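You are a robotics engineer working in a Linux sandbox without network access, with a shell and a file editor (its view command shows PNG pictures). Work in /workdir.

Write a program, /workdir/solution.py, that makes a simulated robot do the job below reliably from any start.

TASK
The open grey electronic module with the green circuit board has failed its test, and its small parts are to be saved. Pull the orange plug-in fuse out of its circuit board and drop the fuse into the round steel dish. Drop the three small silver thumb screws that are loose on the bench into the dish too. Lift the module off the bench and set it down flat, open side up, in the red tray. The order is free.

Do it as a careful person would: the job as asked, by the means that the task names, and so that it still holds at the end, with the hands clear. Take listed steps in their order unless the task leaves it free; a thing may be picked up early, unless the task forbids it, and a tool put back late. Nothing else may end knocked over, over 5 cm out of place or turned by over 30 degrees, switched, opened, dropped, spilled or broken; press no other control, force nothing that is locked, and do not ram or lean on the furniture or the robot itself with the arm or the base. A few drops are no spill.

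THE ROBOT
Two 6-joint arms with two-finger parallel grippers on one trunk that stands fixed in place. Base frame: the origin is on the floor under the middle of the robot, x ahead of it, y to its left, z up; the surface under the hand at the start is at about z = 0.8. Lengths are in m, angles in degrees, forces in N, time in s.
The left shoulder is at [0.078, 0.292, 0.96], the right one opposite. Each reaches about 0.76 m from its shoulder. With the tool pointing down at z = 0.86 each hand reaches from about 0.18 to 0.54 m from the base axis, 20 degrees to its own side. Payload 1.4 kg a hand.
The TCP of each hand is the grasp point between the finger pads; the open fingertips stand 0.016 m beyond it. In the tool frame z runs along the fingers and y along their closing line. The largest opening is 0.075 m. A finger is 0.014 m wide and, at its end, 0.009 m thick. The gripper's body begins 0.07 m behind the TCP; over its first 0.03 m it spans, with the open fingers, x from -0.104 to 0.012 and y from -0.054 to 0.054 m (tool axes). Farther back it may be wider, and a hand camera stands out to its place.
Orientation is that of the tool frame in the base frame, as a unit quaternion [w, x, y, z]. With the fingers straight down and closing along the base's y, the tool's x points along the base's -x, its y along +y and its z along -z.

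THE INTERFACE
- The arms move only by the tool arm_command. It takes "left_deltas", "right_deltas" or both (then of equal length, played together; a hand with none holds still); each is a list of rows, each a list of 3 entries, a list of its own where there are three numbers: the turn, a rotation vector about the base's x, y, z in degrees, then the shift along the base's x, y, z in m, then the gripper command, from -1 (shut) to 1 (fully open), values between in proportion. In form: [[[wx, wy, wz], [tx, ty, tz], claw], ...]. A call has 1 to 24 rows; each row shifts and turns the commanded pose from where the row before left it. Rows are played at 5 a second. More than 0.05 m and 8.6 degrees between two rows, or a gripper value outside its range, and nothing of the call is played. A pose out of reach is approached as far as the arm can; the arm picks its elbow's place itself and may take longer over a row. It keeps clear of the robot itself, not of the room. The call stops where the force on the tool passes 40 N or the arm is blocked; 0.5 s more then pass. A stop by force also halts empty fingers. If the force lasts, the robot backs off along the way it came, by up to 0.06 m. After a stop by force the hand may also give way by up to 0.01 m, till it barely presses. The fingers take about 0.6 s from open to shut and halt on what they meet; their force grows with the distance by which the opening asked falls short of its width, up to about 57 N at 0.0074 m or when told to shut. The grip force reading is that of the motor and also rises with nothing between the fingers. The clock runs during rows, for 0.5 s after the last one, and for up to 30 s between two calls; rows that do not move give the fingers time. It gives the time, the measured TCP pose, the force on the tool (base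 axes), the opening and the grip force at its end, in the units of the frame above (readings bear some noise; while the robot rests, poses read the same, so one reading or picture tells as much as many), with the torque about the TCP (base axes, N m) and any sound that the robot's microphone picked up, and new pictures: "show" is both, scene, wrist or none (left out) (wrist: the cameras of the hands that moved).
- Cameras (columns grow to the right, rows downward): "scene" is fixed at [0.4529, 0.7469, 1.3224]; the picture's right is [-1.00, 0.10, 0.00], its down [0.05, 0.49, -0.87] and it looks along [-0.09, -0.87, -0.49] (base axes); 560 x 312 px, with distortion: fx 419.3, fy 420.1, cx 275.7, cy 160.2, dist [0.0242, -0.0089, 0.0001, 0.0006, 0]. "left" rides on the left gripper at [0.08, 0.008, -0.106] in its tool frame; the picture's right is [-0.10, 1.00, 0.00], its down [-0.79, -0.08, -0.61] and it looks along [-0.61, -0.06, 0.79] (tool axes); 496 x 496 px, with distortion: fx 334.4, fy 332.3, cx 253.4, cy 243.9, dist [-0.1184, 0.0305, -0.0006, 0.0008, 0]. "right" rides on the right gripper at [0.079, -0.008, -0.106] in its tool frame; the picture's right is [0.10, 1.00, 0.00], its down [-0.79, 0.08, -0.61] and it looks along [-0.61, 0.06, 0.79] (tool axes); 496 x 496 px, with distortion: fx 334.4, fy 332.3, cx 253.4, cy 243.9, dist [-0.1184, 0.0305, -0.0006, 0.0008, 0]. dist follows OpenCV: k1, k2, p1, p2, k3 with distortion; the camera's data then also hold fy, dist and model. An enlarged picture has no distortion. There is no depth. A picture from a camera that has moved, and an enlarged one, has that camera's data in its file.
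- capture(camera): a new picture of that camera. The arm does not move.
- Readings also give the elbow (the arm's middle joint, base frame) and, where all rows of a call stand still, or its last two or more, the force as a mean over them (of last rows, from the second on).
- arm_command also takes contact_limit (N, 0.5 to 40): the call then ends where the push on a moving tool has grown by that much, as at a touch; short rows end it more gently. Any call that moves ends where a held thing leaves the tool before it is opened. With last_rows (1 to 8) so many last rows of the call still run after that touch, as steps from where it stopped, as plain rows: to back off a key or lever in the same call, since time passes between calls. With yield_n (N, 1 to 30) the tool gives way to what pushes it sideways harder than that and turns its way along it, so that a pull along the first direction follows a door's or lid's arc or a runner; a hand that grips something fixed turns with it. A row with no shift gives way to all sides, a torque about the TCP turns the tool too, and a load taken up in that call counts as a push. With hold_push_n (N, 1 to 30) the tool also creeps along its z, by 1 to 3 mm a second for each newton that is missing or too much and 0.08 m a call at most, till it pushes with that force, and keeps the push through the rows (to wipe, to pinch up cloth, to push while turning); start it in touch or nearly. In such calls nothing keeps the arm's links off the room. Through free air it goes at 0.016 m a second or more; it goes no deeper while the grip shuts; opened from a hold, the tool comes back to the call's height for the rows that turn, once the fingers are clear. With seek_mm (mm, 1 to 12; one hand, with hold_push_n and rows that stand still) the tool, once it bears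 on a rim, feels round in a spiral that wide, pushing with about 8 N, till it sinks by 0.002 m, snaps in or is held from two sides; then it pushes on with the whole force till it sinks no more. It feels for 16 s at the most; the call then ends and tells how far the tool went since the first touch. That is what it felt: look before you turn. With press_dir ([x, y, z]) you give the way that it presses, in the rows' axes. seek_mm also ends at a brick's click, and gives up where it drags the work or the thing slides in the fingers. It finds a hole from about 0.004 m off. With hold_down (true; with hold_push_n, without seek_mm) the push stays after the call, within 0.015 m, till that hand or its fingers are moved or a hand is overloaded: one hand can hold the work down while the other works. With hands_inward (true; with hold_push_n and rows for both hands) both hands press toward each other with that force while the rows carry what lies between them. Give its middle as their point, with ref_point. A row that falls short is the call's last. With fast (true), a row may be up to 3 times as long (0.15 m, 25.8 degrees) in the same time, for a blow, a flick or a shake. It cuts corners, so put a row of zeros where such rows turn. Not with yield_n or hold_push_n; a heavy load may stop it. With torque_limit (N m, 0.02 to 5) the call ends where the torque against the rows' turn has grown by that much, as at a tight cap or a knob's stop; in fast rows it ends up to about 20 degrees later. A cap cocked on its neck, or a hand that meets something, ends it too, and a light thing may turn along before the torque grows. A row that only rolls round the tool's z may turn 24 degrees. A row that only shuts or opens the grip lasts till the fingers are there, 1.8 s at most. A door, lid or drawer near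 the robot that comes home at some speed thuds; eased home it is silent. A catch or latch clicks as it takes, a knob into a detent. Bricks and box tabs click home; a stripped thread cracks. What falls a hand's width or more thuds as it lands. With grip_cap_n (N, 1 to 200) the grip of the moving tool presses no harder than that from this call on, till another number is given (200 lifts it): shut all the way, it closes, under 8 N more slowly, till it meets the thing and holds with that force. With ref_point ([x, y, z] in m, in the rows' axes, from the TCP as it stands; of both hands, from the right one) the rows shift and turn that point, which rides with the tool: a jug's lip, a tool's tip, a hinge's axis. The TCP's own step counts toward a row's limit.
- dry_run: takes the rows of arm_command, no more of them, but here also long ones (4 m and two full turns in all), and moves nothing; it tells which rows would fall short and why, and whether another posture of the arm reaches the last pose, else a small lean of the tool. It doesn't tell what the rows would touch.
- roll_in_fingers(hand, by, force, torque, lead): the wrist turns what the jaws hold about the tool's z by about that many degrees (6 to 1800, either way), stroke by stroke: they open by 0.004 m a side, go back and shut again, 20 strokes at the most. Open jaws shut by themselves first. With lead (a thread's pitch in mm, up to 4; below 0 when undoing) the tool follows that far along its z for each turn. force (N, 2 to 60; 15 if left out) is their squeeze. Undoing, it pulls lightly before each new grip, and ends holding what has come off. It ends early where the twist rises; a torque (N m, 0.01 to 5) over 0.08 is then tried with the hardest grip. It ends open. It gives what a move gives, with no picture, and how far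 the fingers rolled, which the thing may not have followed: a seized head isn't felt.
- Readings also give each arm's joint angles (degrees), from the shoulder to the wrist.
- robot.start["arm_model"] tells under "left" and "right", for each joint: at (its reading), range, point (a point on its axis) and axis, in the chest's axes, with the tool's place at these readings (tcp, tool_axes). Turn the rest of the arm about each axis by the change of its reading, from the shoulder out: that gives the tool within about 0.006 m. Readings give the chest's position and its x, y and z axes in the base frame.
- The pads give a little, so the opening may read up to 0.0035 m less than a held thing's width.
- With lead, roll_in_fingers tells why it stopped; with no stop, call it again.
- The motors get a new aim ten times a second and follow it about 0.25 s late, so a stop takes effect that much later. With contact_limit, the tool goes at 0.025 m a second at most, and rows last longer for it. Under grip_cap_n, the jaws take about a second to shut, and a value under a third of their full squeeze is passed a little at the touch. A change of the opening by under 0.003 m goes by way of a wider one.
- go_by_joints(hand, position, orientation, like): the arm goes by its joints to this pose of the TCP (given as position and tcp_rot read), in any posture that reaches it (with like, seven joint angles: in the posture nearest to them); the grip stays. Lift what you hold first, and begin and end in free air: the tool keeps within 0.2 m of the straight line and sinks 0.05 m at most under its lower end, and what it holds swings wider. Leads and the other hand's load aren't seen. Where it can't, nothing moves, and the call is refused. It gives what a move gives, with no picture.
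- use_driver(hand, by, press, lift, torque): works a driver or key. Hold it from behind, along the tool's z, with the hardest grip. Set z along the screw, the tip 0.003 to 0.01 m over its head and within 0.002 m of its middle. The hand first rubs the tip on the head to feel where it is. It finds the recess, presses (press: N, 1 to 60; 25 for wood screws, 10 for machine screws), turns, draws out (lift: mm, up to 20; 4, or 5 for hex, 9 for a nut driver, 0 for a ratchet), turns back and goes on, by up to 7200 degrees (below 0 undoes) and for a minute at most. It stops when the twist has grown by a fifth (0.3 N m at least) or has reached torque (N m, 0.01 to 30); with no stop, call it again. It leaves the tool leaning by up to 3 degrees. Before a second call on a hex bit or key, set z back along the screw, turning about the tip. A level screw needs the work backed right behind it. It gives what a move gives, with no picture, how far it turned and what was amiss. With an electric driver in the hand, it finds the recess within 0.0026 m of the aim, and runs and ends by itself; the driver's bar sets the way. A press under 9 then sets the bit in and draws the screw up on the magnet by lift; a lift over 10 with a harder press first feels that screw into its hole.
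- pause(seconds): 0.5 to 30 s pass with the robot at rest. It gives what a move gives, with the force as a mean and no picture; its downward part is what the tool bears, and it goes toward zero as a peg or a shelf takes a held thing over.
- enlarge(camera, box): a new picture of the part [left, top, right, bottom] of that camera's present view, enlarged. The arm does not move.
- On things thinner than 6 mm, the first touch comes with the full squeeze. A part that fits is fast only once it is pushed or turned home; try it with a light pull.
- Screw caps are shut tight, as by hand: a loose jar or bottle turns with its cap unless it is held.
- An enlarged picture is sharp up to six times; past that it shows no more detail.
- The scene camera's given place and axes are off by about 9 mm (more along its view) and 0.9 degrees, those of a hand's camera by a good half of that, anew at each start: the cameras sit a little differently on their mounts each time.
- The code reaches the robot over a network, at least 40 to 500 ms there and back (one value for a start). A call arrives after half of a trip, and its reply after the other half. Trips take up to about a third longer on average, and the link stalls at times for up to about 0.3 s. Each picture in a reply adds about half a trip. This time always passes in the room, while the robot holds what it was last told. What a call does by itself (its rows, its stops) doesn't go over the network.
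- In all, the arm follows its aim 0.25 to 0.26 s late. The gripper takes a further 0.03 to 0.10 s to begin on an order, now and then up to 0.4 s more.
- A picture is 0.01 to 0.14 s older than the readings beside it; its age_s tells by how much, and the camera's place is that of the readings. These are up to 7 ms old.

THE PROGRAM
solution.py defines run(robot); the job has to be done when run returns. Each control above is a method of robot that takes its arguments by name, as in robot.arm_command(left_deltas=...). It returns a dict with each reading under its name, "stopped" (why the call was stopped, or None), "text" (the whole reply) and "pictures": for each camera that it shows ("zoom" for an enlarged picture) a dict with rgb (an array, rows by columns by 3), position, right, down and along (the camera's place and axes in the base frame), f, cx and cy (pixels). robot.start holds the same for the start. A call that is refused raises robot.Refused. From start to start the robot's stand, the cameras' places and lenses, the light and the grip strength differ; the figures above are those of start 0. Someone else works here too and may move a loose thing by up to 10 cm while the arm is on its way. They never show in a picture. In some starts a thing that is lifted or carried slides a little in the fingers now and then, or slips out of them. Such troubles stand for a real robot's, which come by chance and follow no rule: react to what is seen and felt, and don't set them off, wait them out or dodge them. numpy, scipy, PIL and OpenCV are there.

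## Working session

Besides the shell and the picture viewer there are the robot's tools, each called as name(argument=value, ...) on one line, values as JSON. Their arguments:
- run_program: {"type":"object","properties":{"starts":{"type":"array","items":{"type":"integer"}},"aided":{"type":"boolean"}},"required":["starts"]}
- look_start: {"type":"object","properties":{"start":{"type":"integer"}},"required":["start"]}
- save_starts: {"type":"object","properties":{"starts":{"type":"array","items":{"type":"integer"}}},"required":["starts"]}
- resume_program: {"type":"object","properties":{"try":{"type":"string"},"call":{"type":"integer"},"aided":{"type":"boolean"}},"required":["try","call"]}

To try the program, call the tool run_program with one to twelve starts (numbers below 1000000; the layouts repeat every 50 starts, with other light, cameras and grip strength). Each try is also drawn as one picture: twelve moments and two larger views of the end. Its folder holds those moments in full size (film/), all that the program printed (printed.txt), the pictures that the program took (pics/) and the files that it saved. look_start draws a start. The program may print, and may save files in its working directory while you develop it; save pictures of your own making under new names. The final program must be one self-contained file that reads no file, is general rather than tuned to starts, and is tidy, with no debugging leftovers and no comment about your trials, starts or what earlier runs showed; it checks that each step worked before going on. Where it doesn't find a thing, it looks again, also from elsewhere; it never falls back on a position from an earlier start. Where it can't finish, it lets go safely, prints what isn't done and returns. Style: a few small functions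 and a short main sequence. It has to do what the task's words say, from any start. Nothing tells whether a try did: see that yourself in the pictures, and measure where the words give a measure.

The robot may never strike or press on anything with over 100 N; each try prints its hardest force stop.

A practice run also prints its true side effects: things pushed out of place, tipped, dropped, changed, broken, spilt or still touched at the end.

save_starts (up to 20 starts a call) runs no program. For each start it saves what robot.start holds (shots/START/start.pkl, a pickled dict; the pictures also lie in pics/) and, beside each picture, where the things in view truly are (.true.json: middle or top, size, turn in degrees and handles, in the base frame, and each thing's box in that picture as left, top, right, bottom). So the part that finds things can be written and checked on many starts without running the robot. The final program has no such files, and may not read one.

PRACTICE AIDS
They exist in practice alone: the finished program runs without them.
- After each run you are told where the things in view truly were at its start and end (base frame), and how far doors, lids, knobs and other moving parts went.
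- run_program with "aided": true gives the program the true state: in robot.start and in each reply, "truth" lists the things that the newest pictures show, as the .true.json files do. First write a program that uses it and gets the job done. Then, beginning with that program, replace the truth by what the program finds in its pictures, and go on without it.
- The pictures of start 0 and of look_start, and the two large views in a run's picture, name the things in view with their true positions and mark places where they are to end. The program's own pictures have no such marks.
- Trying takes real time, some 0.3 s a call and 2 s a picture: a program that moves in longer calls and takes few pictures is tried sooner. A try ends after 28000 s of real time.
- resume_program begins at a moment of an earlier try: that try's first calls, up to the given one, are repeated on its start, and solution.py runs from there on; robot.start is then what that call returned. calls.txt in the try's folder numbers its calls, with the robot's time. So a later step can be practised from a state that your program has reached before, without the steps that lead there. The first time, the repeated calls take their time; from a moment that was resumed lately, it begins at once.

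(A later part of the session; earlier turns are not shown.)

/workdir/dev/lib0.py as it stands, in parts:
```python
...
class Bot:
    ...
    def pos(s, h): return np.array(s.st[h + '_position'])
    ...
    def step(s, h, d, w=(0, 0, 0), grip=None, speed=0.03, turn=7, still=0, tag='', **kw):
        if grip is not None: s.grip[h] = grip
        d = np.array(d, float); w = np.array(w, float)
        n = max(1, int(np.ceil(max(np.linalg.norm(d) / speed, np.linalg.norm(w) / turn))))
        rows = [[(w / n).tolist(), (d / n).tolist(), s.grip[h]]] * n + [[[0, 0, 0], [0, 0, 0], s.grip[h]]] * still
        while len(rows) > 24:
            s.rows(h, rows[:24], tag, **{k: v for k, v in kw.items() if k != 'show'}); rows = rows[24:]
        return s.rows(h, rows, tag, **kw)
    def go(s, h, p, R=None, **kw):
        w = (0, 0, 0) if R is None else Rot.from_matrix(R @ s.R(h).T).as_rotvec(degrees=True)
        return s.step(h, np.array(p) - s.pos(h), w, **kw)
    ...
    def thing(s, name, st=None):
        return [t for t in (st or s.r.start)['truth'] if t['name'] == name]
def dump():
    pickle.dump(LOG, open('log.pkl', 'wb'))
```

```bash
cd /workdir; cat > tmp/cat.py <<'E'
import sys,cv2,numpy as np
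out=sys.argv[1]; cols=int(sys.argv[2]); S=int(sys.argv[3])
ims=[]
for f in sys.argv[4:]:
    im=cv2.imread(f); k=S/max(im.shape[:2]); im=cv2.resize(im,None,fx=k,fy=k,interpolation=cv2.INTER_AREA if k<1 else cv2.INTER_CUBIC)
    cv2.putText(im,f.split('/')[-1][:-4],(5,16),0,0.5,(0,255,255),1)
    ims.append(im)
H=max(i.shape[0] for i in ims); W=max(i.shape[1] for i in ims)
ims=[cv2.copyMakeBorder(i,0,H-i.shape[0],0,W-i.shape[1],0) for i in ims]
while len(ims)%cols: ims.append(ims[0]*0)
cv2.imwrite(out,np.vstack([np.hstack(ims[i:i+cols]) for i in range(0,len(ims),cols)]))
E
P=runs/003_start0/pics; python3 tmp/cat.py tmp/a.png 3 496 $P/006_zoom.png $P/049_left.png $P/050_left.png $P/052_right.png $P/054_zoom.png $P/056_zoom.png
```

```text
(no output)
```

View /workdir/tmp/a.png

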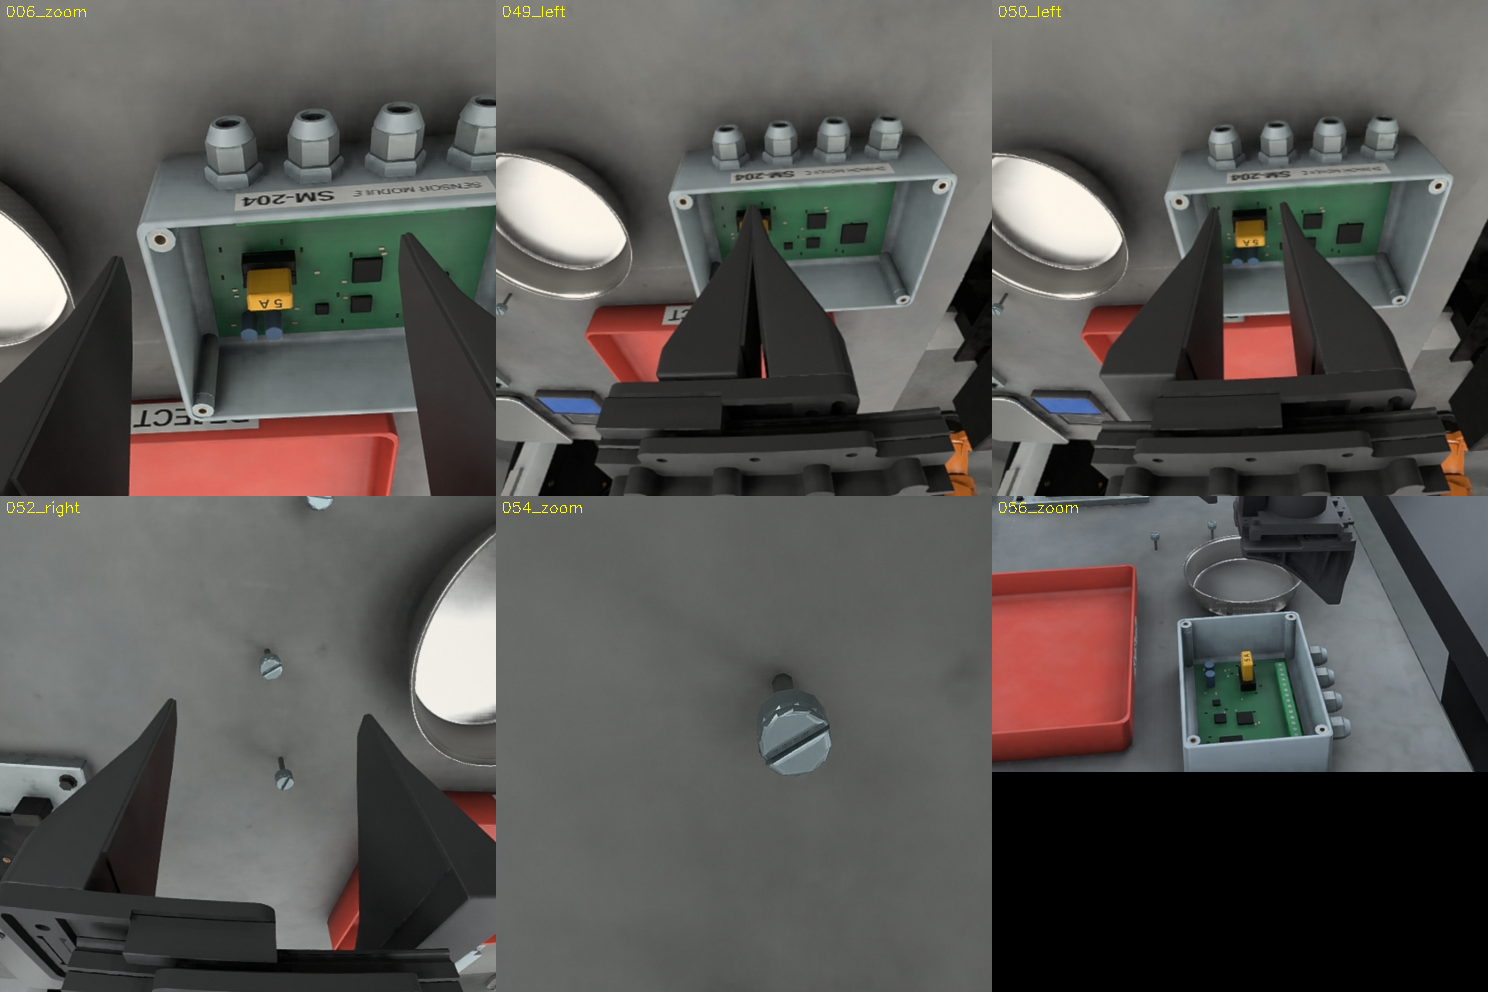

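```bash
cd /workdir; cat > dev/kin.py <<'E'
import numpy as np, pickle
from scipy.spatial.transform import Rotation as Rot
from scipy.optimize import least_squares
DOWN = np.diag([-1.0, 1.0, -1.0])
def tool(yaw=0, lean=0, roll=0):
    return Rot.from_euler('z', yaw, degrees=True).as_matrix() @ Rot.from_euler('y', -lean, degrees=True).as_matrix() @ DOWN @ Rot.from_euler('z', roll, degrees=True).as_matrix()
class Arm:
    def __init__(s, st, h):
        m = st['arm_model'][h]; k=[0,1,3,4,5,6]
        s.at=np.array(m['at'])[k]; s.rng=np.array(m['range'])[k]; s.pt=np.array(m['point'])[k]+[0,0,0.96]; s.ax=np.array(m['axis'])[k]
        s.ax/=np.linalg.norm(s.ax,axis=1)[:,None]
        s.tcp=np.array(m['tcp'])+[0,0,0.96]; s.R=Rot.from_matrix(np.array(m['tool_axes']).T).as_matrix()
    def fk(s,q,full=False):
        R=np.eye(3); t=np.zeros(3); P=[];A=[]
        for i in range(6):
            P.append(R@s.pt[i]+t); A.append(R@s.ax[i])
            Ri=Rot.from_rotvec(s.ax[i]*np.radians(q[i]-s.at[i])).as_matrix()
            t=t+R@(s.pt[i]-Ri@s.pt[i]); R=R@Ri
        if full: return R@s.tcp+t,R@s.R,np.array(P),np.array(A)
        return R@s.tcp+t,R@s.R
    def ik(s,p,R,q0=(0,30,90,40,90,0)):
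        def f(q):
            a,b=s.fk(q); return np.r_[(a-p)*1000,Rot.from_matrix(b@R.T).as_rotvec(degrees=True)*4]
        lo=s.rng[:,0].copy(); lo[2]=16
        r=least_squares(f,np.array(q0,float),bounds=(lo,s.rng[:,1]))
        return r.x,np.linalg.norm(r.fun)
if __name__=='__main__':
    np.set_printoptions(precision=1,suppress=True)
    st=pickle.load(open('/workdir/shots/0/start.pkl','rb')); L=Arm(st,'left'); Rr=Arm(st,'right')
    for lean in(40,45,50,55,60):
        print(lean,*L.ik(np.array([0.717,0.195,0.848]),tool(0,lean)),*L.ik(np.array([0.717,0.195,0.90]),tool(0,lean)),*L.ik(np.array([0.40,0.31,0.845]),tool(0,lean)))
    for lean in(0,10,20,30,40):
        print('fuse',lean,*L.ik(np.array([0.496,0.13,0.84]),tool(0,lean)),*L.ik(np.array([0.496,0.13,0.90]),tool(0,lean)))
    for lean in(0,10,20,30,40):
        print('screw',lean,*Rr.ik(np.array([0.59,-0.16,0.83]),tool(15,lean)),*Rr.ik(np.array([0.59,-0.16,0.89]),tool(15,lean)))
    for lean in(0,10,20,30,40):
        print('dish R',lean,*Rr.ik(np.array([0.48,-0.04,0.87]),tool(30,lean)),'L',*L.ik(np.array([0.48,-0.04,0.87]),tool(-39,lean)),*L.ik(np.array([0.43,-0.09,0.87]),tool(-45,lean)))
    for lean in(-20,-10,0,10,20):
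        for r in (0.25,0.3,0.35,0.4,0.45,0.5,0.55):
            zs=[z for z in np.arange(0.84,1.2,0.02) if L.ik(np.array([r,0.3,z]),tool(0,lean))[1]<1]
            print(lean,r,(round(min(zs),2),round(max(zs),2)) if zs else None,end=' | ')
        print()
E
python3 dev/kin.py
```

```text
40 [10.2 78.4 16.  43.6 96.4  7.6] 13.704049574934137 [10.2 73.2 16.  47.3 96.4  7.5] 22.007957560030686 [ -2.1   2.2 142.9  -5.   88.6  -1.6] 4.519585707274192e-12
45 [10.4 78.2 17.4 39.8 97.4  7.4] 2.8440039217181563e-13 [10.4 73.6 16.  44.5 97.3  7.3] 7.994488257248195 [ -2.3   0.6 148.1 -13.6  88.4  -1.6] 1.4440707081546997e-11
50 [10.7 65.9 44.9 19.7 98.1  6.9] 4.149389209955553e-13 [10.7 65.3 34.4 30.9 98.1  6.9] 1.5395876542758684e-13 [ -2.4  -0.1 153.  -22.9  88.2  -1.5] 5.048017023440645e-13
55 [10.9 61.4 57.1  7.  98.9  6.3] 3.323821396416353e-13 [10.9 58.3 51.  16.2 98.9  6.3] 2.856333192276436e-13 [ -2.5   0.4 157.8 -33.1  87.9  -1.4] 2.805065739810209e-13
60 [11.1 58.8 65.9 -4.2 99.6  5.6] 8.604443894178574e-12 [11.1 54.5 61.7  4.3 99.6  5.6] 1.3562128243680994e-13 [ -2.6   2.5 162.2 -44.7  87.7  -1.3] 1.4669946168037464e-11
fuse 0 [19.5 63.9 39.  77.2 90.  19.5] 6.092302304871548e-13 [19.5 62.4 28.3 88.  90.  19.5] 6.856473745373878
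fuse 10 [20.7 49.7 64.6 56.3 93.5 20.4] 5.0695156333639955e-12 [20.7 48.4 53.3 68.9 93.5 20.4] 1.7162640442609347e-13
fuse 20 [22.  40.3 82.  39.1 97.4 20.8] 9.698404707157692e-13 [22.  37.1 73.3 51.  97.4 20.8] 1.5871926862345377e-13
fuse 30 [ 23.5  33.2  96.3  22.6 101.5  20.6] 3.435065913903874e-13 [ 23.5  28.7  88.9  34.5 101.5  20.6] 2.6356683131377015e-13
fuse 40 [ 25.1  28.2 108.7   5.8 105.8  19.7] 4.3412650767729534e-13 [ 25.1  22.3 102.3  18.2 105.8  19.7] 5.310733249036167e-13
screw 0 [14.8 76.9 16.  78.7 90.  -0.2] 46.7202995242686 [14.8 70.7 16.  83.1 90.  -0.2] 57.670859930999576
screw 10 [14.8 76.5 16.  74.3 90.  -0.2] 17.84519544931853 [14.8 70.1 16.  78.7 90.  -0.2] 29.061441823384403
screw 20 [14.8 63.  42.8 54.2 89.9 -0.2] 4.90317030824323e-13 [14.8 69.6 16.  74.4 89.9 -0.2] 0.18870163655630434
screw 30 [14.8 50.4 69.1 30.5 89.9 -0.2] 1.291545700213227e-13 [14.8 47.5 60.5 42.1 89.9 -0.2] 2.748336747071149e-11
screw 40 [14.8 43.2 86.5 10.3 89.9 -0.2] 4.607989263114891e-13 [14.8 38.3 80.4 21.3 89.9 -0.2] 2.105447013705175e-13
dish R 0 [31.6 71.4 17.6 88.  90.   1.6] 16.8318018653691 L [39.  72.6 16.  82.8 90.  -0. ] 48.24250535215045 [46.4 72.6 16.  83.2 90.   1.4] 46.35602173398634
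dish R 10 [31.7 57.9 42.6 69.4 90.3  1.7] 1.809039614528273e-13 L [39.  72.  16.  78.5 90.  -0. ] 19.611325149966277 [46.5 72.  16.  78.9 90.3  1.4] 17.761277843300824
dish R 20 [31.8 44.1 68.4 47.4 90.6  1.7] 6.17739591311942e-11 L [39.  59.7 40.1 60.2 90.  -0. ] 7.048943763560336e-13 [46.5 58.4 42.6 59.1 90.5  1.5] 1.0232165122320941e-11
dish R 30 [31.9 35.  86.3 28.7 91.   1.7] 2.337944600149062e-13 L [39.  46.  67.7 36.3 90.  -0. ] 3.6252183563611207e-13 [46.6 45.3 69.  35.8 90.8  1.4] 7.570665819750708e-13
dish R 40 [ 32.1  28.5 101.   10.5  91.3   1.6] 4.532615232258138e-13 L [39.  38.  85.7 16.4 90.  -0. ] 4.606917279100405e-13 [46.7 37.4 86.7 16.  91.1  1.3] 1.704956990928666e-13
-20 0.25 (np.float64(0.84), np.float64(0.96)) | -20 0.3 (np.float64(0.84), np.float64(0.96)) | -20 0.35 (np.float64(0.84), np.float64(0.92)) | -20 0.4 (np.float64(0.84), np.float64(0.88)) | -20 0.45 None | -20 0.5 None | -20 0.55 None | 
-10 0.25 (np.float64(0.84), np.float64(1.0)) | -10 0.3 (np.float64(0.84), np.float64(0.98)) | -10 0.35 (np.float64(0.84), np.float64(0.98)) | -10 0.4 (np.float64(0.84), np.float64(0.94)) | -10 0.45 (np.float64(0.84), np.float64(0.9)) | -10 0.5 None | -10 0.55 None | 
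0 0.25 (np.float64(0.84), np.float64(1.02)) | 0 0.3 (np.float64(0.84), np.float64(1.02)) | 0 0.35 (np.float64(0.84), np.float64(1.02)) | 0 0.4 (np.float64(0.84), np.float64(1.0)) | 0 0.45 (np.float64(0.84), np.float64(0.96)) | 0 0.5 (np.float64(0.84), np.float64(0.92)) | 0 0.55 None | 
10 0.25 (np.float64(0.84), np.float64(1.06)) | 10 0.3 (np.float64(0.84), np.float64(1.06)) | 10 0.35 (np.float64(0.84), np.float64(1.06)) | 10 0.4 (np.float64(0.84), np.float64(1.04)) | 10 0.45 (np.float64(0.84), np.float64(1.02)) | 10 0.5 (np.float64(0.84), np.float64(0.98)) | 10 0.55 (np.float64(0.84), np.float64(0.92)) | 
20 0.25 (np.float64(0.84), np.float64(1.1)) | 20 0.3 (np.float64(0.84), np.float64(1.1)) | 20 0.35 (np.float64(0.84), np.float64(1.1)) | 20 0.4 (np.float64(0.84), np.float64(1.1)) | 20 0.45 (np.float64(0.84), np.float64(1.08)) | 20 0.5 (np.float64(0.84), np.float64(1.06)) | 20 0.55 (np.float64(0.84), np.float64(1.0)) | 
```

```bash
cd /workdir; cat > dev/e2.py <<'E'
def run(robot):
    b = Bot(robot)
    m=np.array(b.thing('electronic module')[0]['centre'])+[0.012,0,0.03]
    s=np.array(b.thing('lid thumb screw')[1]['centre'])
    def az(h,p): return np.degrees(np.arctan2(p[1]-(0.3 if h=='left' else -0.3),p[0]-0.06))
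    try:
        for h in('left','right'):
            b.step(h,(0,0,max(0,0.97-b.pos(h)[2])),tag='up')
        b.go('right',(0.3,-0.35,1.0),tool(),tag='park')
        h='left'
        for d,lean,yaw in [((-0.03,0,0.16),15,0),((0.03,0,0.12),20,0),((0.03,0,0.06),15,0),((-0.02,0,0.04),0,0),((0.0,-0.04,0.03),0,80),((0.0,-0.04,0.03),0,-80),((-0.05,-0.04,0.03),-15,0),
                       ((0.0,0.03,0.06),30,0),((0.0,0.03,0.12),45,0),((0.0,0.09,0.04),50,0),((0.0,-0.1,0.12),20,-30),((0.0,-0.19,0.06),25,-35),((0.1,-0.07,0.12),30,-15),((0.22,-0.04,0.10),50,-10)]:
            b.go(h,m+d,tool(yaw,lean),tag='L',show='wrist')
        b.go(h,(0.3,0.4,1.02),tool(0,10),tag='park',show='scene')
        h='right'
        for d,lean,yaw in [((-0.03,0,0.2),15,20),((0.05,0,0.16),25,20),((0.0,0.08,0.16),20,30),((0.0,0,0.1),15,20),((0.0,0,0.06),15,20),((0.0,0,0.06),30,20),((0.0,0,0.06),0,20),((-0.08,0.01,0.06),0,0),((-0.08,0.01,0.06),0,80),((-0.03,0.14,0.08),20,35),((-0.02,0.25,0.14),40,45)]:
            b.go(h,s+d,tool(yaw,lean),tag='R',show='wrist')
    finally:
        dump()
E
cat dev/lib0.py dev/e2.py > solution.py
```

```text
(no output)
```

run_program(starts=[0,5,10], aided=true)

```text
start 0: the program ran to its end; ended at 54 s after 29 calls; force stops 0; side effects: none; picture: runs/004_start0/film.png
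truly, at the start (base frame, m): electronic module middle [0.388, 0.22, 0.83], turned -90.0 degrees; plug-in fuse middle [0.396, 0.18, 0.828], turned -90.0 degrees; steel parts dish middle [0.38, 0.01, 0.821], turned -90.0 degrees; lid thumb screw middle [0.33, -0.12, 0.813], turned -90.0 degrees; lid thumb screw middle [0.41, -0.13, 0.813], turned -90.0 degrees; lid thumb screw middle [0.49, -0.11, 0.813], turned -90.0 degrees; reject tray middle [0.63, 0.12, 0.82], turned -90.0 degrees; left bench drawer middle [0.37, -0.1, 0.675], slid to 0.0 (shut 0.0, open 0.36); red nest clamp middle [0.61, -0.529, 1.022], turned to 95.0 degrees (shut -2.0, open 95.0); record card middle [0.53, -0.66, 0.8], turned -87.0 degrees; bench scale tare button middle [0.772, -0.411, 0.819], slid to -0.0 (shut 0.0, open 0.002); ink pad middle [0.81, -0.165, 0.808], turned -90.0 degrees; rubber stamp middle [0.68, -0.63, 0.839], turned -90.0 degrees
truly, at the end (base frame, m): electronic module middle [0.388, 0.22, 0.83], turned -90.0 degrees; plug-in fuse middle [0.396, 0.18, 0.828], turned -90.0 degrees; steel parts dish middle [0.38, 0.01, 0.821], turned -90.0 degrees; lid thumb screw middle [0.49, -0.11, 0.813], turned -90.0 degrees; reject tray middle [0.63, 0.12, 0.82], turned -90.0 degrees
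truly, parts that move: left bench drawer slides from 0 (shut) to 360 (open) mm: 0 at the start, 0 to 0 on the way, 0 at the end; red nest clamp turns from -2 (shut) to 95 (open) degrees: 95 at the start, 95 to 95 on the way, 95 at the end; bench scale tare button slides from 0 (shut) to 2 (open) mm: -0 at the start, -0 to -0 on the way, -0 at the end
 M=[-0.06, -0.08, 0.05] op=0.0749 gf=0.1 q=[19.3, 23.9, 0.0, 78.8, 47.2, 92.0, 3.3] stop=None
L          t=32.0 left p=[0.617  0.1791 0.9598] rv=[ -4.4 -48.6  -8.9] F=[-6.5, 0.8, -0.3] M=[0.01, 0.05, 0.03] op=0.0749 gf=0.0 q=[12.6, 34.0, 0.0, 76.1, 21.2, 91.9, 2.2] stop=None
park       t=35.5 left p=[0.3065 0.398  1.0167] rv=[  0.  -10.8   0. ] F=[4.8, -0.1, 1.8] M=[-0.01, -0.04, 0.08] op=0.0749 gf=0.0 q=[-20.8, -1.3, 0.0, 96.5, 74.7, 86.2, -20.4] stop=None
R          t=37.7 right p=[ 0.376  -0.1342  1.0142] rv=[  2.8 -14.7  20.2] F=[-5.8, -3.9, -3.6] M=[0.0, 0.08, 0.05] op=0.0752 gf=0.1 q=[27.6, 15.1, 0.0, 78.8, 71.2, 91.6, 7.0] stop=None
R          t=39.2 right p=[ 0.4607 -0.1287  0.9754] rv=[  3.8 -24.6  19.4] F=[-3.6, -1.2, -0.2] M=[-0.06, 0.06, -0.07] op=0.0752 gf=0.0 q=[23.6, 23.0, 0.0, 78.8, 53.6, 92.1, 3.4] stop=None
R          t=40.6 right p=[ 0.411  -0.0519  0.9718] rv=[  5.4 -20.3  29.9] F=[-5.4, -3.6, -2.0] M=[0.0, -0.05, 0.05] op=0.0752 gf=0.1 q=[35.5, 25.6, 0.0, 75.0, 58.8, 92.0, 4.9] stop=None
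R          t=42.1 right p=[ 0.409  -0.1301  0.9096] rv=[  2.3 -14.1  20.1] F=[3.9, 1.9, 0.9] M=[-0.08, 0.07, 0.03] op=0.0752 gf=0.1 q=[26.0, 23.3, 0.0, 91.7, 50.9, 91.6, 5.6] stop=None
R          t=43.2 right p=[ 0.4119 -0.1286  0.8809] rv=[  2.9 -15.9  19.8] F=[-0.3, 0.4, 1.2] M=[-0.08, 0.04, -0.02] op=0.0752 gf=0.1 q=[26.0, 23.9, 0.0, 97.7, 42.4, 91.6, 5.8] stop=None
R          t=44.2 right p=[ 0.4097 -0.1283  0.8657] rv=[  5.5 -28.7  19.3] F=[5.3, 2.3, -1.3] M=[0.0, 0.1, 0.07] op=0.0752 gf=0.1 q=[26.7, 15.0, 0.0, 116.6, 19.4, 93.0, 6.3] stop=None
R          t=45.9 right p=[ 0.4079 -0.1298  0.8755] rv=[-0.2 -0.9 20. ] F=[-7.9, -3.0, 0.1] M=[0.02, -0.04, -0.05] op=0.0752 gf=0.1 q=[25.6, 37.6, 0.0, 78.3, 63.4, 90.4, 5.7] stop=None
R          t=47.1 right p=[ 0.3298 -0.1216  0.8707] rv=[-0.1  0.8 -0.1] F=[5.5, 3.3, 0.1] M=[-0.02, 0.1, 0.06] op=0.0752 gf=0.1 q=[29.5, 24.3, 0.0, 100.4, 56.1, 89.7, 29.6] stop=None
R          t=50.2 right p=[ 0.3323 -0.1194  0.8717] rv=[ 0.4  0.6 79.4] F=[4.6, 3.2, 0.8] M=[-0.03, 0.04, -0.07] op=0.0752 gf=0.1 q=[38.4, 23.5, 0.0, 101.2, 55.8, 89.6, -41.0] stop=None
R          t=52.3 right p=[0.3763 0.0101 0.8955] rv=[  6.1 -19.7  35.6] F=[-6.7, -7.1, -1.4] M=[0.0, 0.01, 0.06] op=0.0752 gf=0.0 q=[44.8, 30.7, 0.0, 84.7, 44.7, 93.3, 8.2] stop=None
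R          t=53.9 right p=[0.3898 0.118  0.9557] rv=[ 15.8 -37.7  42.4] F=[-5.8, -8.1, -2.6] M=[0.07, 0.02, 0.0] op=0.0752 gf=0.0 q=[52.8, 32.3, 0.0, 74.7, 33.4, 95.2, 6.8] stop=None

start 5: the program ran to its end; ended at 56 s after 29 calls; force stops 0; side effects: none; picture: runs/004_start5/film.png
truly, at the start (base frame, m): electronic module middle [0.438, 0.17, 0.83], turned -90.0 degrees; plug-in fuse middle [0.446, 0.13, 0.828], turned -90.0 degrees; steel parts dish middle [0.43, -0.04, 0.821], turned -90.0 degrees; lid thumb screw middle [0.38, -0.17, 0.813], turned -90.0 degrees; lid thumb screw middle [0.46, -0.18, 0.813], turned -90.0 degrees; lid thumb screw middle [0.54, -0.16, 0.813], turned -90.0 degrees; reject tray middle [0.68, 0.07, 0.82], turned -90.0 degrees; left bench drawer middle [0.42, -0.15, 0.675], slid to 0.0 (shut 0.0, open 0.36)
truly, at the end (base frame, m): electronic module middle [0.438, 0.17, 0.83], turned -90.0 degrees; plug-in fuse middle [0.446, 0.13, 0.828], turned -90.0 degrees; steel parts dish middle [0.43, -0.04, 0.821], turned -90.0 degrees; lid thumb screw middle [0.38, -0.17, 0.813], turned -90.0 degrees; lid thumb screw middle [0.46, -0.18, 0.813], turned -90.0 degrees; lid thumb screw middle [0.54, -0.16, 0.813], turned -90.0 degrees; reject tray middle [0.68, 0.07, 0.82], turned -90.0 degrees
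truly, parts that move: left bench drawer slides from 0 (shut) to 360 (open) mm: 0 at the start, 0 to 0 on the way, 0 at the end; red nest clamp turns from -2 (shut) to 95 (open) degrees: 95 at the start, 95 to 95 on the way, 95 at the end; contact pins slides from 0 (shut) to 2 (open) mm: -0 at the start, -0 to -0 on the way, -0 at the end
6, -0.02, -0.08] op=0.0747 gf=0.0 q=[23.5, 43.2, 0.0, 47.6, 59.4, 94.2, 6.7] stop=None
L          t=33.2 left p=[0.67   0.1288 0.9607] rv=[ -4.6 -49.1  -8.9] F=[2.2, -0.6, 1.0] M=[0.05, 0.11, 0.02] op=0.0747 gf=0.1 q=[16.6, 52.8, 0.0, 43.8, 34.2, 94.9, 4.9] stop=None
park       t=37.0 left p=[0.3071 0.4012 1.0141] rv=[  0.2 -10.7  -0.2] F=[3.1, 0.8, 3.5] M=[-0.02, -0.03, 0.05] op=0.0747 gf=0.0 q=[-21.1, -0.9, 0.0, 96.8, 74.1, 86.4, -21.0] stop=None
R          t=39.3 right p=[ 0.4327 -0.1832  1.0173] rv=[  3.1 -15.2  19.8] F=[-2.5, -2.5, -1.5] M=[0.05, -0.01, 0.01] op=0.0751 gf=0.1 q=[17.2, 23.1, 0.0, 67.4, 74.0, 88.9, -2.5] stop=None
R          t=40.5 right p=[ 0.5075 -0.1775  0.9724] rv=[  4.1 -24.1  20. ] F=[-9.3, -2.2, -3.7] M=[-0.02, 0.0, -0.1] op=0.0751 gf=0.0 q=[15.1, 30.4, 0.0, 68.3, 56.9, 88.2, -4.7] stop=None
R          t=42.0 right p=[ 0.4633 -0.101   0.973 ] rv=[  5.6 -20.3  29.8] F=[-4.9, -3.0, -1.9] M=[0.03, -0.02, 0.02] op=0.0751 gf=0.2 q=[26.0, 30.7, 0.0, 67.2, 61.4, 88.4, -3.9] stop=None
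R          t=43.4 right p=[ 0.4592 -0.1756  0.907 ] rv=[  2.5 -13.9  20.4] F=[5.4, 2.6, 0.9] M=[-0.1, 0.03, 0.04] op=0.0751 gf=0.0 q=[17.4, 30.3, 0.0, 82.0, 53.7, 89.3, -3.1] stop=None
R          t=44.5 right p=[ 0.4619 -0.1811  0.8778] rv=[  2.5 -15.5  19.5] F=[2.9, 1.4, 1.1] M=[-0.06, 0.05, 0.0] op=0.0751 gf=0.1 q=[16.5, 30.4, 0.0, 88.6, 45.4, 89.2, -3.1] stop=None
R          t=45.8 right p=[ 0.458  -0.1811  0.8685] rv=[  5.  -29.   19.3] F=[6.5, 2.8, 0.7] M=[-0.07, 0.1, -0.09] op=0.0751 gf=0.0 q=[16.3, 19.8, 0.0, 109.5, 21.6, 88.4, -3.1] stop=None
R          t=47.7 right p=[ 0.4623 -0.1816  0.8786] rv=[ 0.7 -1.2 19.6] F=[4.4, 1.3, 1.3] M=[0.08, 0.06, 0.05] op=0.0751 gf=0.0 q=[16.5, 45.3, 0.0, 64.4, 69.2, 89.5, -3.1] stop=None
R          t=48.9 right p=[ 0.3798 -0.1699  0.8663] rv=[-0.3  1.4  0.6] F=[7.4, 1.0, 0.1] M=[0.0, 0.05, 0.05] op=0.0751 gf=0.0 q=[19.7, 30.4, 0.0, 92.3, 58.7, 89.9, 19.0] stop=None
R          t=51.9 right p=[ 0.3779 -0.1706  0.8751] rv=[ 0.5 -0.1 79.1] F=[3.7, 0.7, -0.1] M=[-0.02, 0.01, -0.07] op=0.0751 gf=0.0 q=[27.7, 24.8, 0.0, 98.3, 56.8, 89.5, -51.5] stop=None
R          t=54.0 right p=[ 0.43   -0.041   0.8988] rv=[  6.1 -20.   35.2] F=[-1.1, -1.2, 0.6] M=[-0.04, 0.11, 0.11] op=0.0751 gf=0.1 q=[35.1, 32.0, 0.0, 81.9, 45.4, 90.2, -0.5] stop=None
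R          t=55.6 right p=[0.4406 0.0692 0.9501] rv=[ 15.2 -37.6  42.4] F=[-2.5, -2.8, -2.1] M=[-0.03, 0.04, -0.01] op=0.0751 gf=0.0 q=[44.1, 32.0, 0.0, 76.5, 32.0, 90.0, -0.1] stop=None

start 10: the program ran to its end; ended at 56 s after 29 calls; force stops 0; side effects: none; picture: runs/004_start10/film.png
truly, at the start (base frame, m): electronic module middle [0.388, 0.17, 0.83], turned -90.0 degrees; plug-in fuse middle [0.396, 0.13, 0.828], turned -90.0 degrees; steel parts dish middle [0.38, -0.04, 0.821], turned -90.0 degrees; lid thumb screw middle [0.33, -0.17, 0.813], turned -90.0 degrees; lid thumb screw middle [0.41, -0.18, 0.813], turned -90.0 degrees; lid thumb screw middle [0.49, -0.16, 0.813], turned -90.0 degrees; reject tray middle [0.63, 0.07, 0.82], turned -90.0 degrees; ink pad middle [0.81, -0.215, 0.808], turned -90.0 degrees
truly, at the end (base frame, m): electronic module middle [0.388, 0.17, 0.83], turned -90.0 degrees; plug-in fuse middle [0.396, 0.13, 0.828], turned -90.0 degrees; steel parts dish middle [0.38, -0.04, 0.821], turned -90.0 degrees; lid thumb screw middle [0.33, -0.17, 0.813], turned -90.0 degrees; lid thumb screw middle [0.41, -0.18, 0.813], turned -90.0 degrees; lid thumb screw middle [0.49, -0.16, 0.813], turned -90.0 degrees; reject tray middle [0.63, 0.07, 0.82], turned -90.0 degrees
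truly, parts that move: red nest clamp turns from -2 (shut) to 95 (open) degrees: 95 at the start, 95 to 95 on the way, 95 at the end
-0.2] M=[-0.02, -0.04, 0.02] op=0.0751 gf=0.1 q=[25.7, 30.0, 0.0, 69.0, 50.9, 95.1, 9.1] stop=None
L          t=33.7 left p=[0.6179 0.1299 0.9643] rv=[ -4.3 -49.5  -9. ] F=[3.6, -1.4, 1.9] M=[-0.04, 0.15, 0.01] op=0.0751 gf=0.1 q=[18.4, 36.8, 0.0, 71.0, 22.9, 96.6, 5.8] stop=None
park       t=37.4 left p=[0.3014 0.3989 1.0096] rv=[-0.2 -9.2 -0.2] F=[2.0, -0.3, -2.1] M=[0.06, 0.01, 0.08] op=0.0751 gf=0.0 q=[-21.1, -0.9, 0.0, 97.9, 74.6, 86.5, -21.0] stop=None
R          t=39.5 right p=[ 0.3749 -0.1794  1.0115] rv=[  3.2 -14.2  20.2] F=[-5.9, -2.8, -3.8] M=[0.09, 0.0, -0.01] op=0.075 gf=0.1 q=[20.6, 10.8, 0.0, 84.8, 69.8, 89.4, 0.4] stop=None
R          t=41.0 right p=[ 0.4594 -0.1791  0.978 ] rv=[  3.9 -25.2  19.4] F=[-3.4, 0.2, -0.6] M=[-0.06, 0.07, -0.05] op=0.075 gf=0.0 q=[16.8, 18.1, 0.0, 85.0, 51.6, 89.3, -2.6] stop=None
R          t=42.6 right p=[ 0.4151 -0.1015  0.9703] rv=[  5.7 -19.9  29.8] F=[-5.5, -3.6, -2.2] M=[0.1, -0.01, 0.06] op=0.075 gf=0.0 q=[29.0, 20.3, 0.0, 82.7, 56.5, 89.3, -1.0] stop=None
R          t=44.1 right p=[ 0.4077 -0.1785  0.9094] rv=[  2.4 -14.   20. ] F=[7.0, 2.4, 0.8] M=[-0.06, 0.04, -0.06] op=0.075 gf=0.0 q=[19.3, 19.2, 0.0, 97.5, 49.3, 89.8, -0.8] stop=None
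R          t=45.1 right p=[ 0.4119 -0.1795  0.8811] rv=[  2.7 -15.9  19.8] F=[1.1, 1.1, 2.2] M=[-0.04, 0.09, -0.04] op=0.075 gf=0.0 q=[18.9, 19.9, 0.0, 103.4, 40.6, 89.8, -0.9] stop=None
R          t=46.2 right p=[ 0.4111 -0.1804  0.8673] rv=[  4.9 -28.9  19.4] F=[5.3, 3.0, 0.0] M=[-0.06, 0.11, 0.04] op=0.075 gf=0.0 q=[18.8, 11.1, 0.0, 121.2, 18.6, 89.6, -1.0] stop=None
R          t=47.9 right p=[ 0.4075 -0.1812  0.8753] rv=[ 0.3 -0.7 20.1] F=[-6.8, -3.1, -1.3] M=[0.0, -0.07, -0.01] op=0.075 gf=0.1 q=[18.9, 33.2, 0.0, 85.5, 60.6, 89.8, -1.2] stop=None
R          t=49.2 right p=[ 0.3311 -0.1699  0.8692] rv=[0.  0.7 0.1] F=[5.9, 0.9, 0.2] M=[0.0, 0.08, 0.07] op=0.075 gf=0.1 q=[22.3, 20.3, 0.0, 106.4, 53.9, 89.7, 22.3] stop=None
R          t=52.3 right p=[ 0.3295 -0.1693  0.8726] rv=[ 0.1  0.2 79.3] F=[0.9, 0.2, -0.6] M=[0.0, 0.03, -0.06] op=0.075 gf=0.0 q=[32.0, 16.9, 0.0, 110.1, 53.2, 89.9, -47.3] stop=None
R          t=54.5 right p=[ 0.3782 -0.0422  0.8955] rv=[  6.  -19.4  35. ] F=[-3.9, -3.1, -0.3] M=[-0.08, 0.06, 0.08] op=0.075 gf=0.0 q=[39.2, 23.5, 0.0, 95.3, 41.3, 91.5, 3.6] stop=None
R          t=56.2 right p=[0.3907 0.07   0.9543] rv=[ 15.8 -37.9  42.5] F=[-4.2, -6.5, -0.8] M=[0.03, 0.03, 0.03] op=0.075 gf=0.1 q=[48.7, 23.6, 0.0, 88.1, 28.3, 92.4, 3.4] stop=None
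```

```bash
cd /workdir; ls runs; R=$(ls -d runs/*start0 | tail -1); cut -c1-200 $R/printed.txt; python3 tmp/cat.py tmp/a.png 5 380 $(ls $R/pics/*_left.png | tail -n +2)
```

```text
003_start0
004_start0
004_start10
004_start5
up         t=0.8 left p=[0.2765 0.187  1.0329] rv=[-0.2  0.2  0. ] F=[-0.4, -0.5, -0.8] M=[-0.02, 0.0, -0.01] op=0.0749 gf=0.1 q=[23.3, 3.7, 0.0, 88.7, 87.6, 89.7, 23.3] stop=None
up         t=2.0 right p=[ 0.3967 -0.2994  0.9632] rv=[0.5 0.7 0.2] F=[-5.0, -0.6, -3.2] M=[0.0, -0.08, 0.02] op=0.0752 gf=0.0 q=[-0.1, 25.0, 0.0, 78.0, 77.8, 89.6, -0.2] stop=None
park       t=3.4 right p=[ 0.3039 -0.3482  1.006 ] rv=[ 0.1 -0.9 -0.3] F=[5.1, -0.2, 2.1] M=[-0.01, 0.02, -0.06] op=0.0752 gf=0.0 q=[-9.7, 3.7, 0.0, 94.7, 80.7, 89.7, -9.4] stop=None
L          t=4.8 left p=[0.3672 0.2204 1.0214] rv=[ -0.1 -14.6   0.2] F=[-4.2, -0.6, -2.5] M=[-0.02, -0.01, 0.08] op=0.0749 gf=0.1 q=[14.4, 6.8, 0.0, 87.2, 71.8, 93.5, 14.3] stop=None
L          t=6.1 left p=[0.4322 0.2187 0.9825] rv=[ -0.2 -20.9  -0.3] F=[4.4, -0.5, 2.9] M=[-0.04, 0.07, -0.07] op=0.0749 gf=0.1 q=[12.9, 14.3, 0.0, 87.8, 57.5, 94.3, 11.7] stop=None
L          t=7.3 left p=[0.4324 0.2207 0.9208] rv=[  0.6 -15.1  -0.1] F=[2.0, -0.7, 1.7] M=[0.02, 0.06, 0.0] op=0.0749 gf=0.1 q=[12.3, 20.6, 0.0, 92.8, 51.9, 93.7, 11.7] stop=None
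L          t=8.6 left p=[0.3811 0.2209 0.8978] rv=[ 0.  -0.3 -0.1] F=[-1.8, 0.3, 0.5] M=[0.01, -0.05, -0.03] op=0.0749 gf=0.0 q=[12.3, 24.1, 0.0, 94.0, 61.6, 90.1, 12.1] stop=None
L          t=11.7 left p=[0.3983 0.1803 0.8855] rv=[-0.1  0.9 80.1] F=[3.9, 0.0, -1.9] M=[-0.04, -0.01, -0.07] op=0.0749 gf=0.0 q=[12.1, 21.5, 0.0, 100.9, 58.0, 89.3, 92.2] stop=None
L          t=17.1 left p=[0.3993 0.1792 0.8885] rv=[ -0.5   1.2 -79.3] F=[-0.5, 0.3, -0.4] M=[0.0, -0.03, -0.01] op=0.0749 gf=0.0 q=[25.2, 28.3, 0.0, 90.2, 62.7, 89.8, -54.1] stop=None
L          t=20.2 left p=[0.3501 0.1793 0.8922] rv=[ 0.6 14.5 -1.1] F=[0.7, -1.3, -0.5] M=[0.04, -0.05, -0.08] op=0.0749 gf=0.0 q=[18.3, 34.2, 0.0, 84.3, 75.5, 86.3, 16.7] stop=None
L          t=22.2 left p=[0.4004 0.2495 0.9191] rv=[ -0.6 -29.3   0.7] F=[1.6, -1.1, 1.2] M=[-0.01, 0.07, 0.04] op=0.0749 gf=0.1 q=[9.4, 0.9, 0.0, 119.8, 30.2, 94.2, 9.1] stop=None
L          t=23.5 left p=[0.3987 0.2523 0.9802] rv=[  0.  -45.2   0. ] F=[5.2, 0.1, 2.8] M=[-0.09, 0.1, -0.01] op=0.0749 gf=0.0 q=[10.8, -14.5, 0.0, 126.1, 23.7, 97.7, 7.7] stop=None
L          t=24.9 left p=[0.4022 0.3069 0.9058] rv=[  0.2 -50.6   0. ] F=[3.4, -1.6, 1.2] M=[-0.01, 0.09, 0.08] op=0.0749 gf=0.1 q=[-1.5, -11.9, 0.0, 145.6, -4.3, 89.1, -1.1] stop=None
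L          t=27.0 left p=[0.3998 0.124  0.9774] rv=[ -5.  -19.7 -29.5] F=[-6.0, 4.0, -3.2] M=[-0.02, -0.05, -0.04] op=0.0749 gf=0.1 q=[27.4, 15.1, 0.0, 87.8, 56.9, 89.4, -2.3] stop=None
L          t=28.5 left p=[0.4019 0.0285 0.9236] rv=[ -8.  -24.3 -34.7] F=[-0.7, 2.2, 0.4] M=[0.02, 0.04, -0.08] op=0.0749 gf=0.0 q=[38.6, 23.6, 0.0, 89.8, 41.4, 91.1, 3.0] stop=None
L          t=30.4 left p=[0.497  0.1509 0.9763] rv=[ -4. -30. -15.] F=[-6.9, 1.6, -3.1] M=[-0.06, -0.08, 0.05] op=0.0749 gf=0.1 q=[19.3, 23.9, 0.0, 78.8, 47.2, 92.0, 3.3] stop=None
L          t=32.0 left p=[0.617  0.1791 0.9598] rv=[ -4.4 -48.6  -8.9] F=[-6.5, 0.8, -0.3] M=[0.01, 0.05, 0.03] op=0.0749 gf=0.0 q=[12.6, 34.0, 0.0, 76.1, 21.2, 91.9, 2.2] stop=None
park       t=35.5 left p=[0.3065 0.398  1.0167] rv=[  0.  -10.8   0. ] F=[4.8, -0.1, 1.8] M=[-0.01, -0.04, 0.08] op=0.0749 gf=0.0 q=[-20.8, -1.3, 0.0, 96.5, 74.7, 86.2, -20.4] stop=None
R          t=37.7 right p=[ 0.376  -0.1342  1.0142] rv=[  2.8 -14.7  20.2] F=[-5.8, -3.9, -3.6] M=[0.0, 0.08, 0.05] op=0.0752 gf=0.1 q=[27.6, 15.1, 0.0, 78.8, 71.2, 91.6, 7.0] stop=None
R          t=39.2 right p=[ 0.4607 -0.1287  0.9754] rv=[  3.8 -24.6  19.4] F=[-3.6, -1.2, -0.2] M=[-0.06, 0.06, -0.07] op=0.0752 gf=0.0 q=[23.6, 23.0, 0.0, 78.8, 53.6, 92.1, 3.4] stop=None
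R          t=40.6 right p=[ 0.411  -0.0519  0.9718] rv=[  5.4 -20.3  29.9] F=[-5.4, -3.6, -2.0] M=[0.0, -0.05, 0.05] op=0.0752 gf=0.1 q=[35.5, 25.6, 0.0, 75.0, 58.8, 92.0, 4.9] stop=None
R          t=42.1 right p=[ 0.409  -0.1301  0.9096] rv=[  2.3 -14.1  20.1] F=[3.9, 1.9, 0.9] M=[-0.08, 0.07, 0.03] op=0.0752 gf=0.1 q=[26.0, 23.3, 0.0, 91.7, 50.9, 91.6, 5.6] stop=None
R          t=43.2 right p=[ 0.4119 -0.1286  0.8809] rv=[  2.9 -15.9  19.8] F=[-0.3, 0.4, 1.2] M=[-0.08, 0.04, -0.02] op=0.0752 gf=0.1 q=[26.0, 23.9, 0.0, 97.7, 42.4, 91.6, 5.8] stop=None
R          t=44.2 right p=[ 0.4097 -0.1283  0.8657] rv=[  5.5 -28.7  19.3] F=[5.3, 2.3, -1.3] M=[0.0, 0.1, 0.07] op=0.0752 gf=0.1 q=[26.7, 15.0, 0.0, 116.6, 19.4, 93.0, 6.3] stop=None
R          t=45.9 right p=[ 0.4079 -0.1298  0.8755] rv=[-0.2 -0.9 20. ] F=[-7.9, -3.0, 0.1] M=[0.02, -0.04, -0.05] op=0.0752 gf=0.1 q=[25.6, 37.6, 0.0, 78.3, 63.4, 90.4, 5.7] stop=None
R          t=47.1 right p=[ 0.3298 -0.1216  0.8707] rv=[-0.1  0.8 -0.1] F=[5.5, 3.3, 0.1] M=[-0.02, 0.1, 0.06] op=0.0752 gf=0.1 q=[29.5, 24.3, 0.0, 100.4, 56.1, 89.7, 29.6] stop=None
R          t=50.2 right p=[ 0.3323 -0.1194  0.8717] rv=[ 0.4  0.6 79.4] F=[4.6, 3.2, 0.8] M=[-0.03, 0.04, -0.07] op=0.0752 gf=0.1 q=[38.4, 23.5, 0.0, 101.2, 55.8, 89.6, -41.0] stop=None
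R          t=52.3 right p=[0.3763 0.0101 0.8955] rv=[  6.1 -19.7  35.6] F=[-6.7, -7.1, -1.4] M=[0.0, 0.01, 0.06] op=0.0752 gf=0.0 q=[44.8, 30.7, 0.0, 84.7, 44.7, 93.3, 8.2] stop=None
R          t=53.9 right p=[0.3898 0.118  0.9557] rv=[ 15.8 -37.7  42.4] F=[-5.8, -8.1, -2.6] M=[0.07, 0.02, 0.0] op=0.0752 gf=0.0 q=[52.8, 32.3, 0.0, 74.7, 33.4, 95.2, 6.8] stop=None
```

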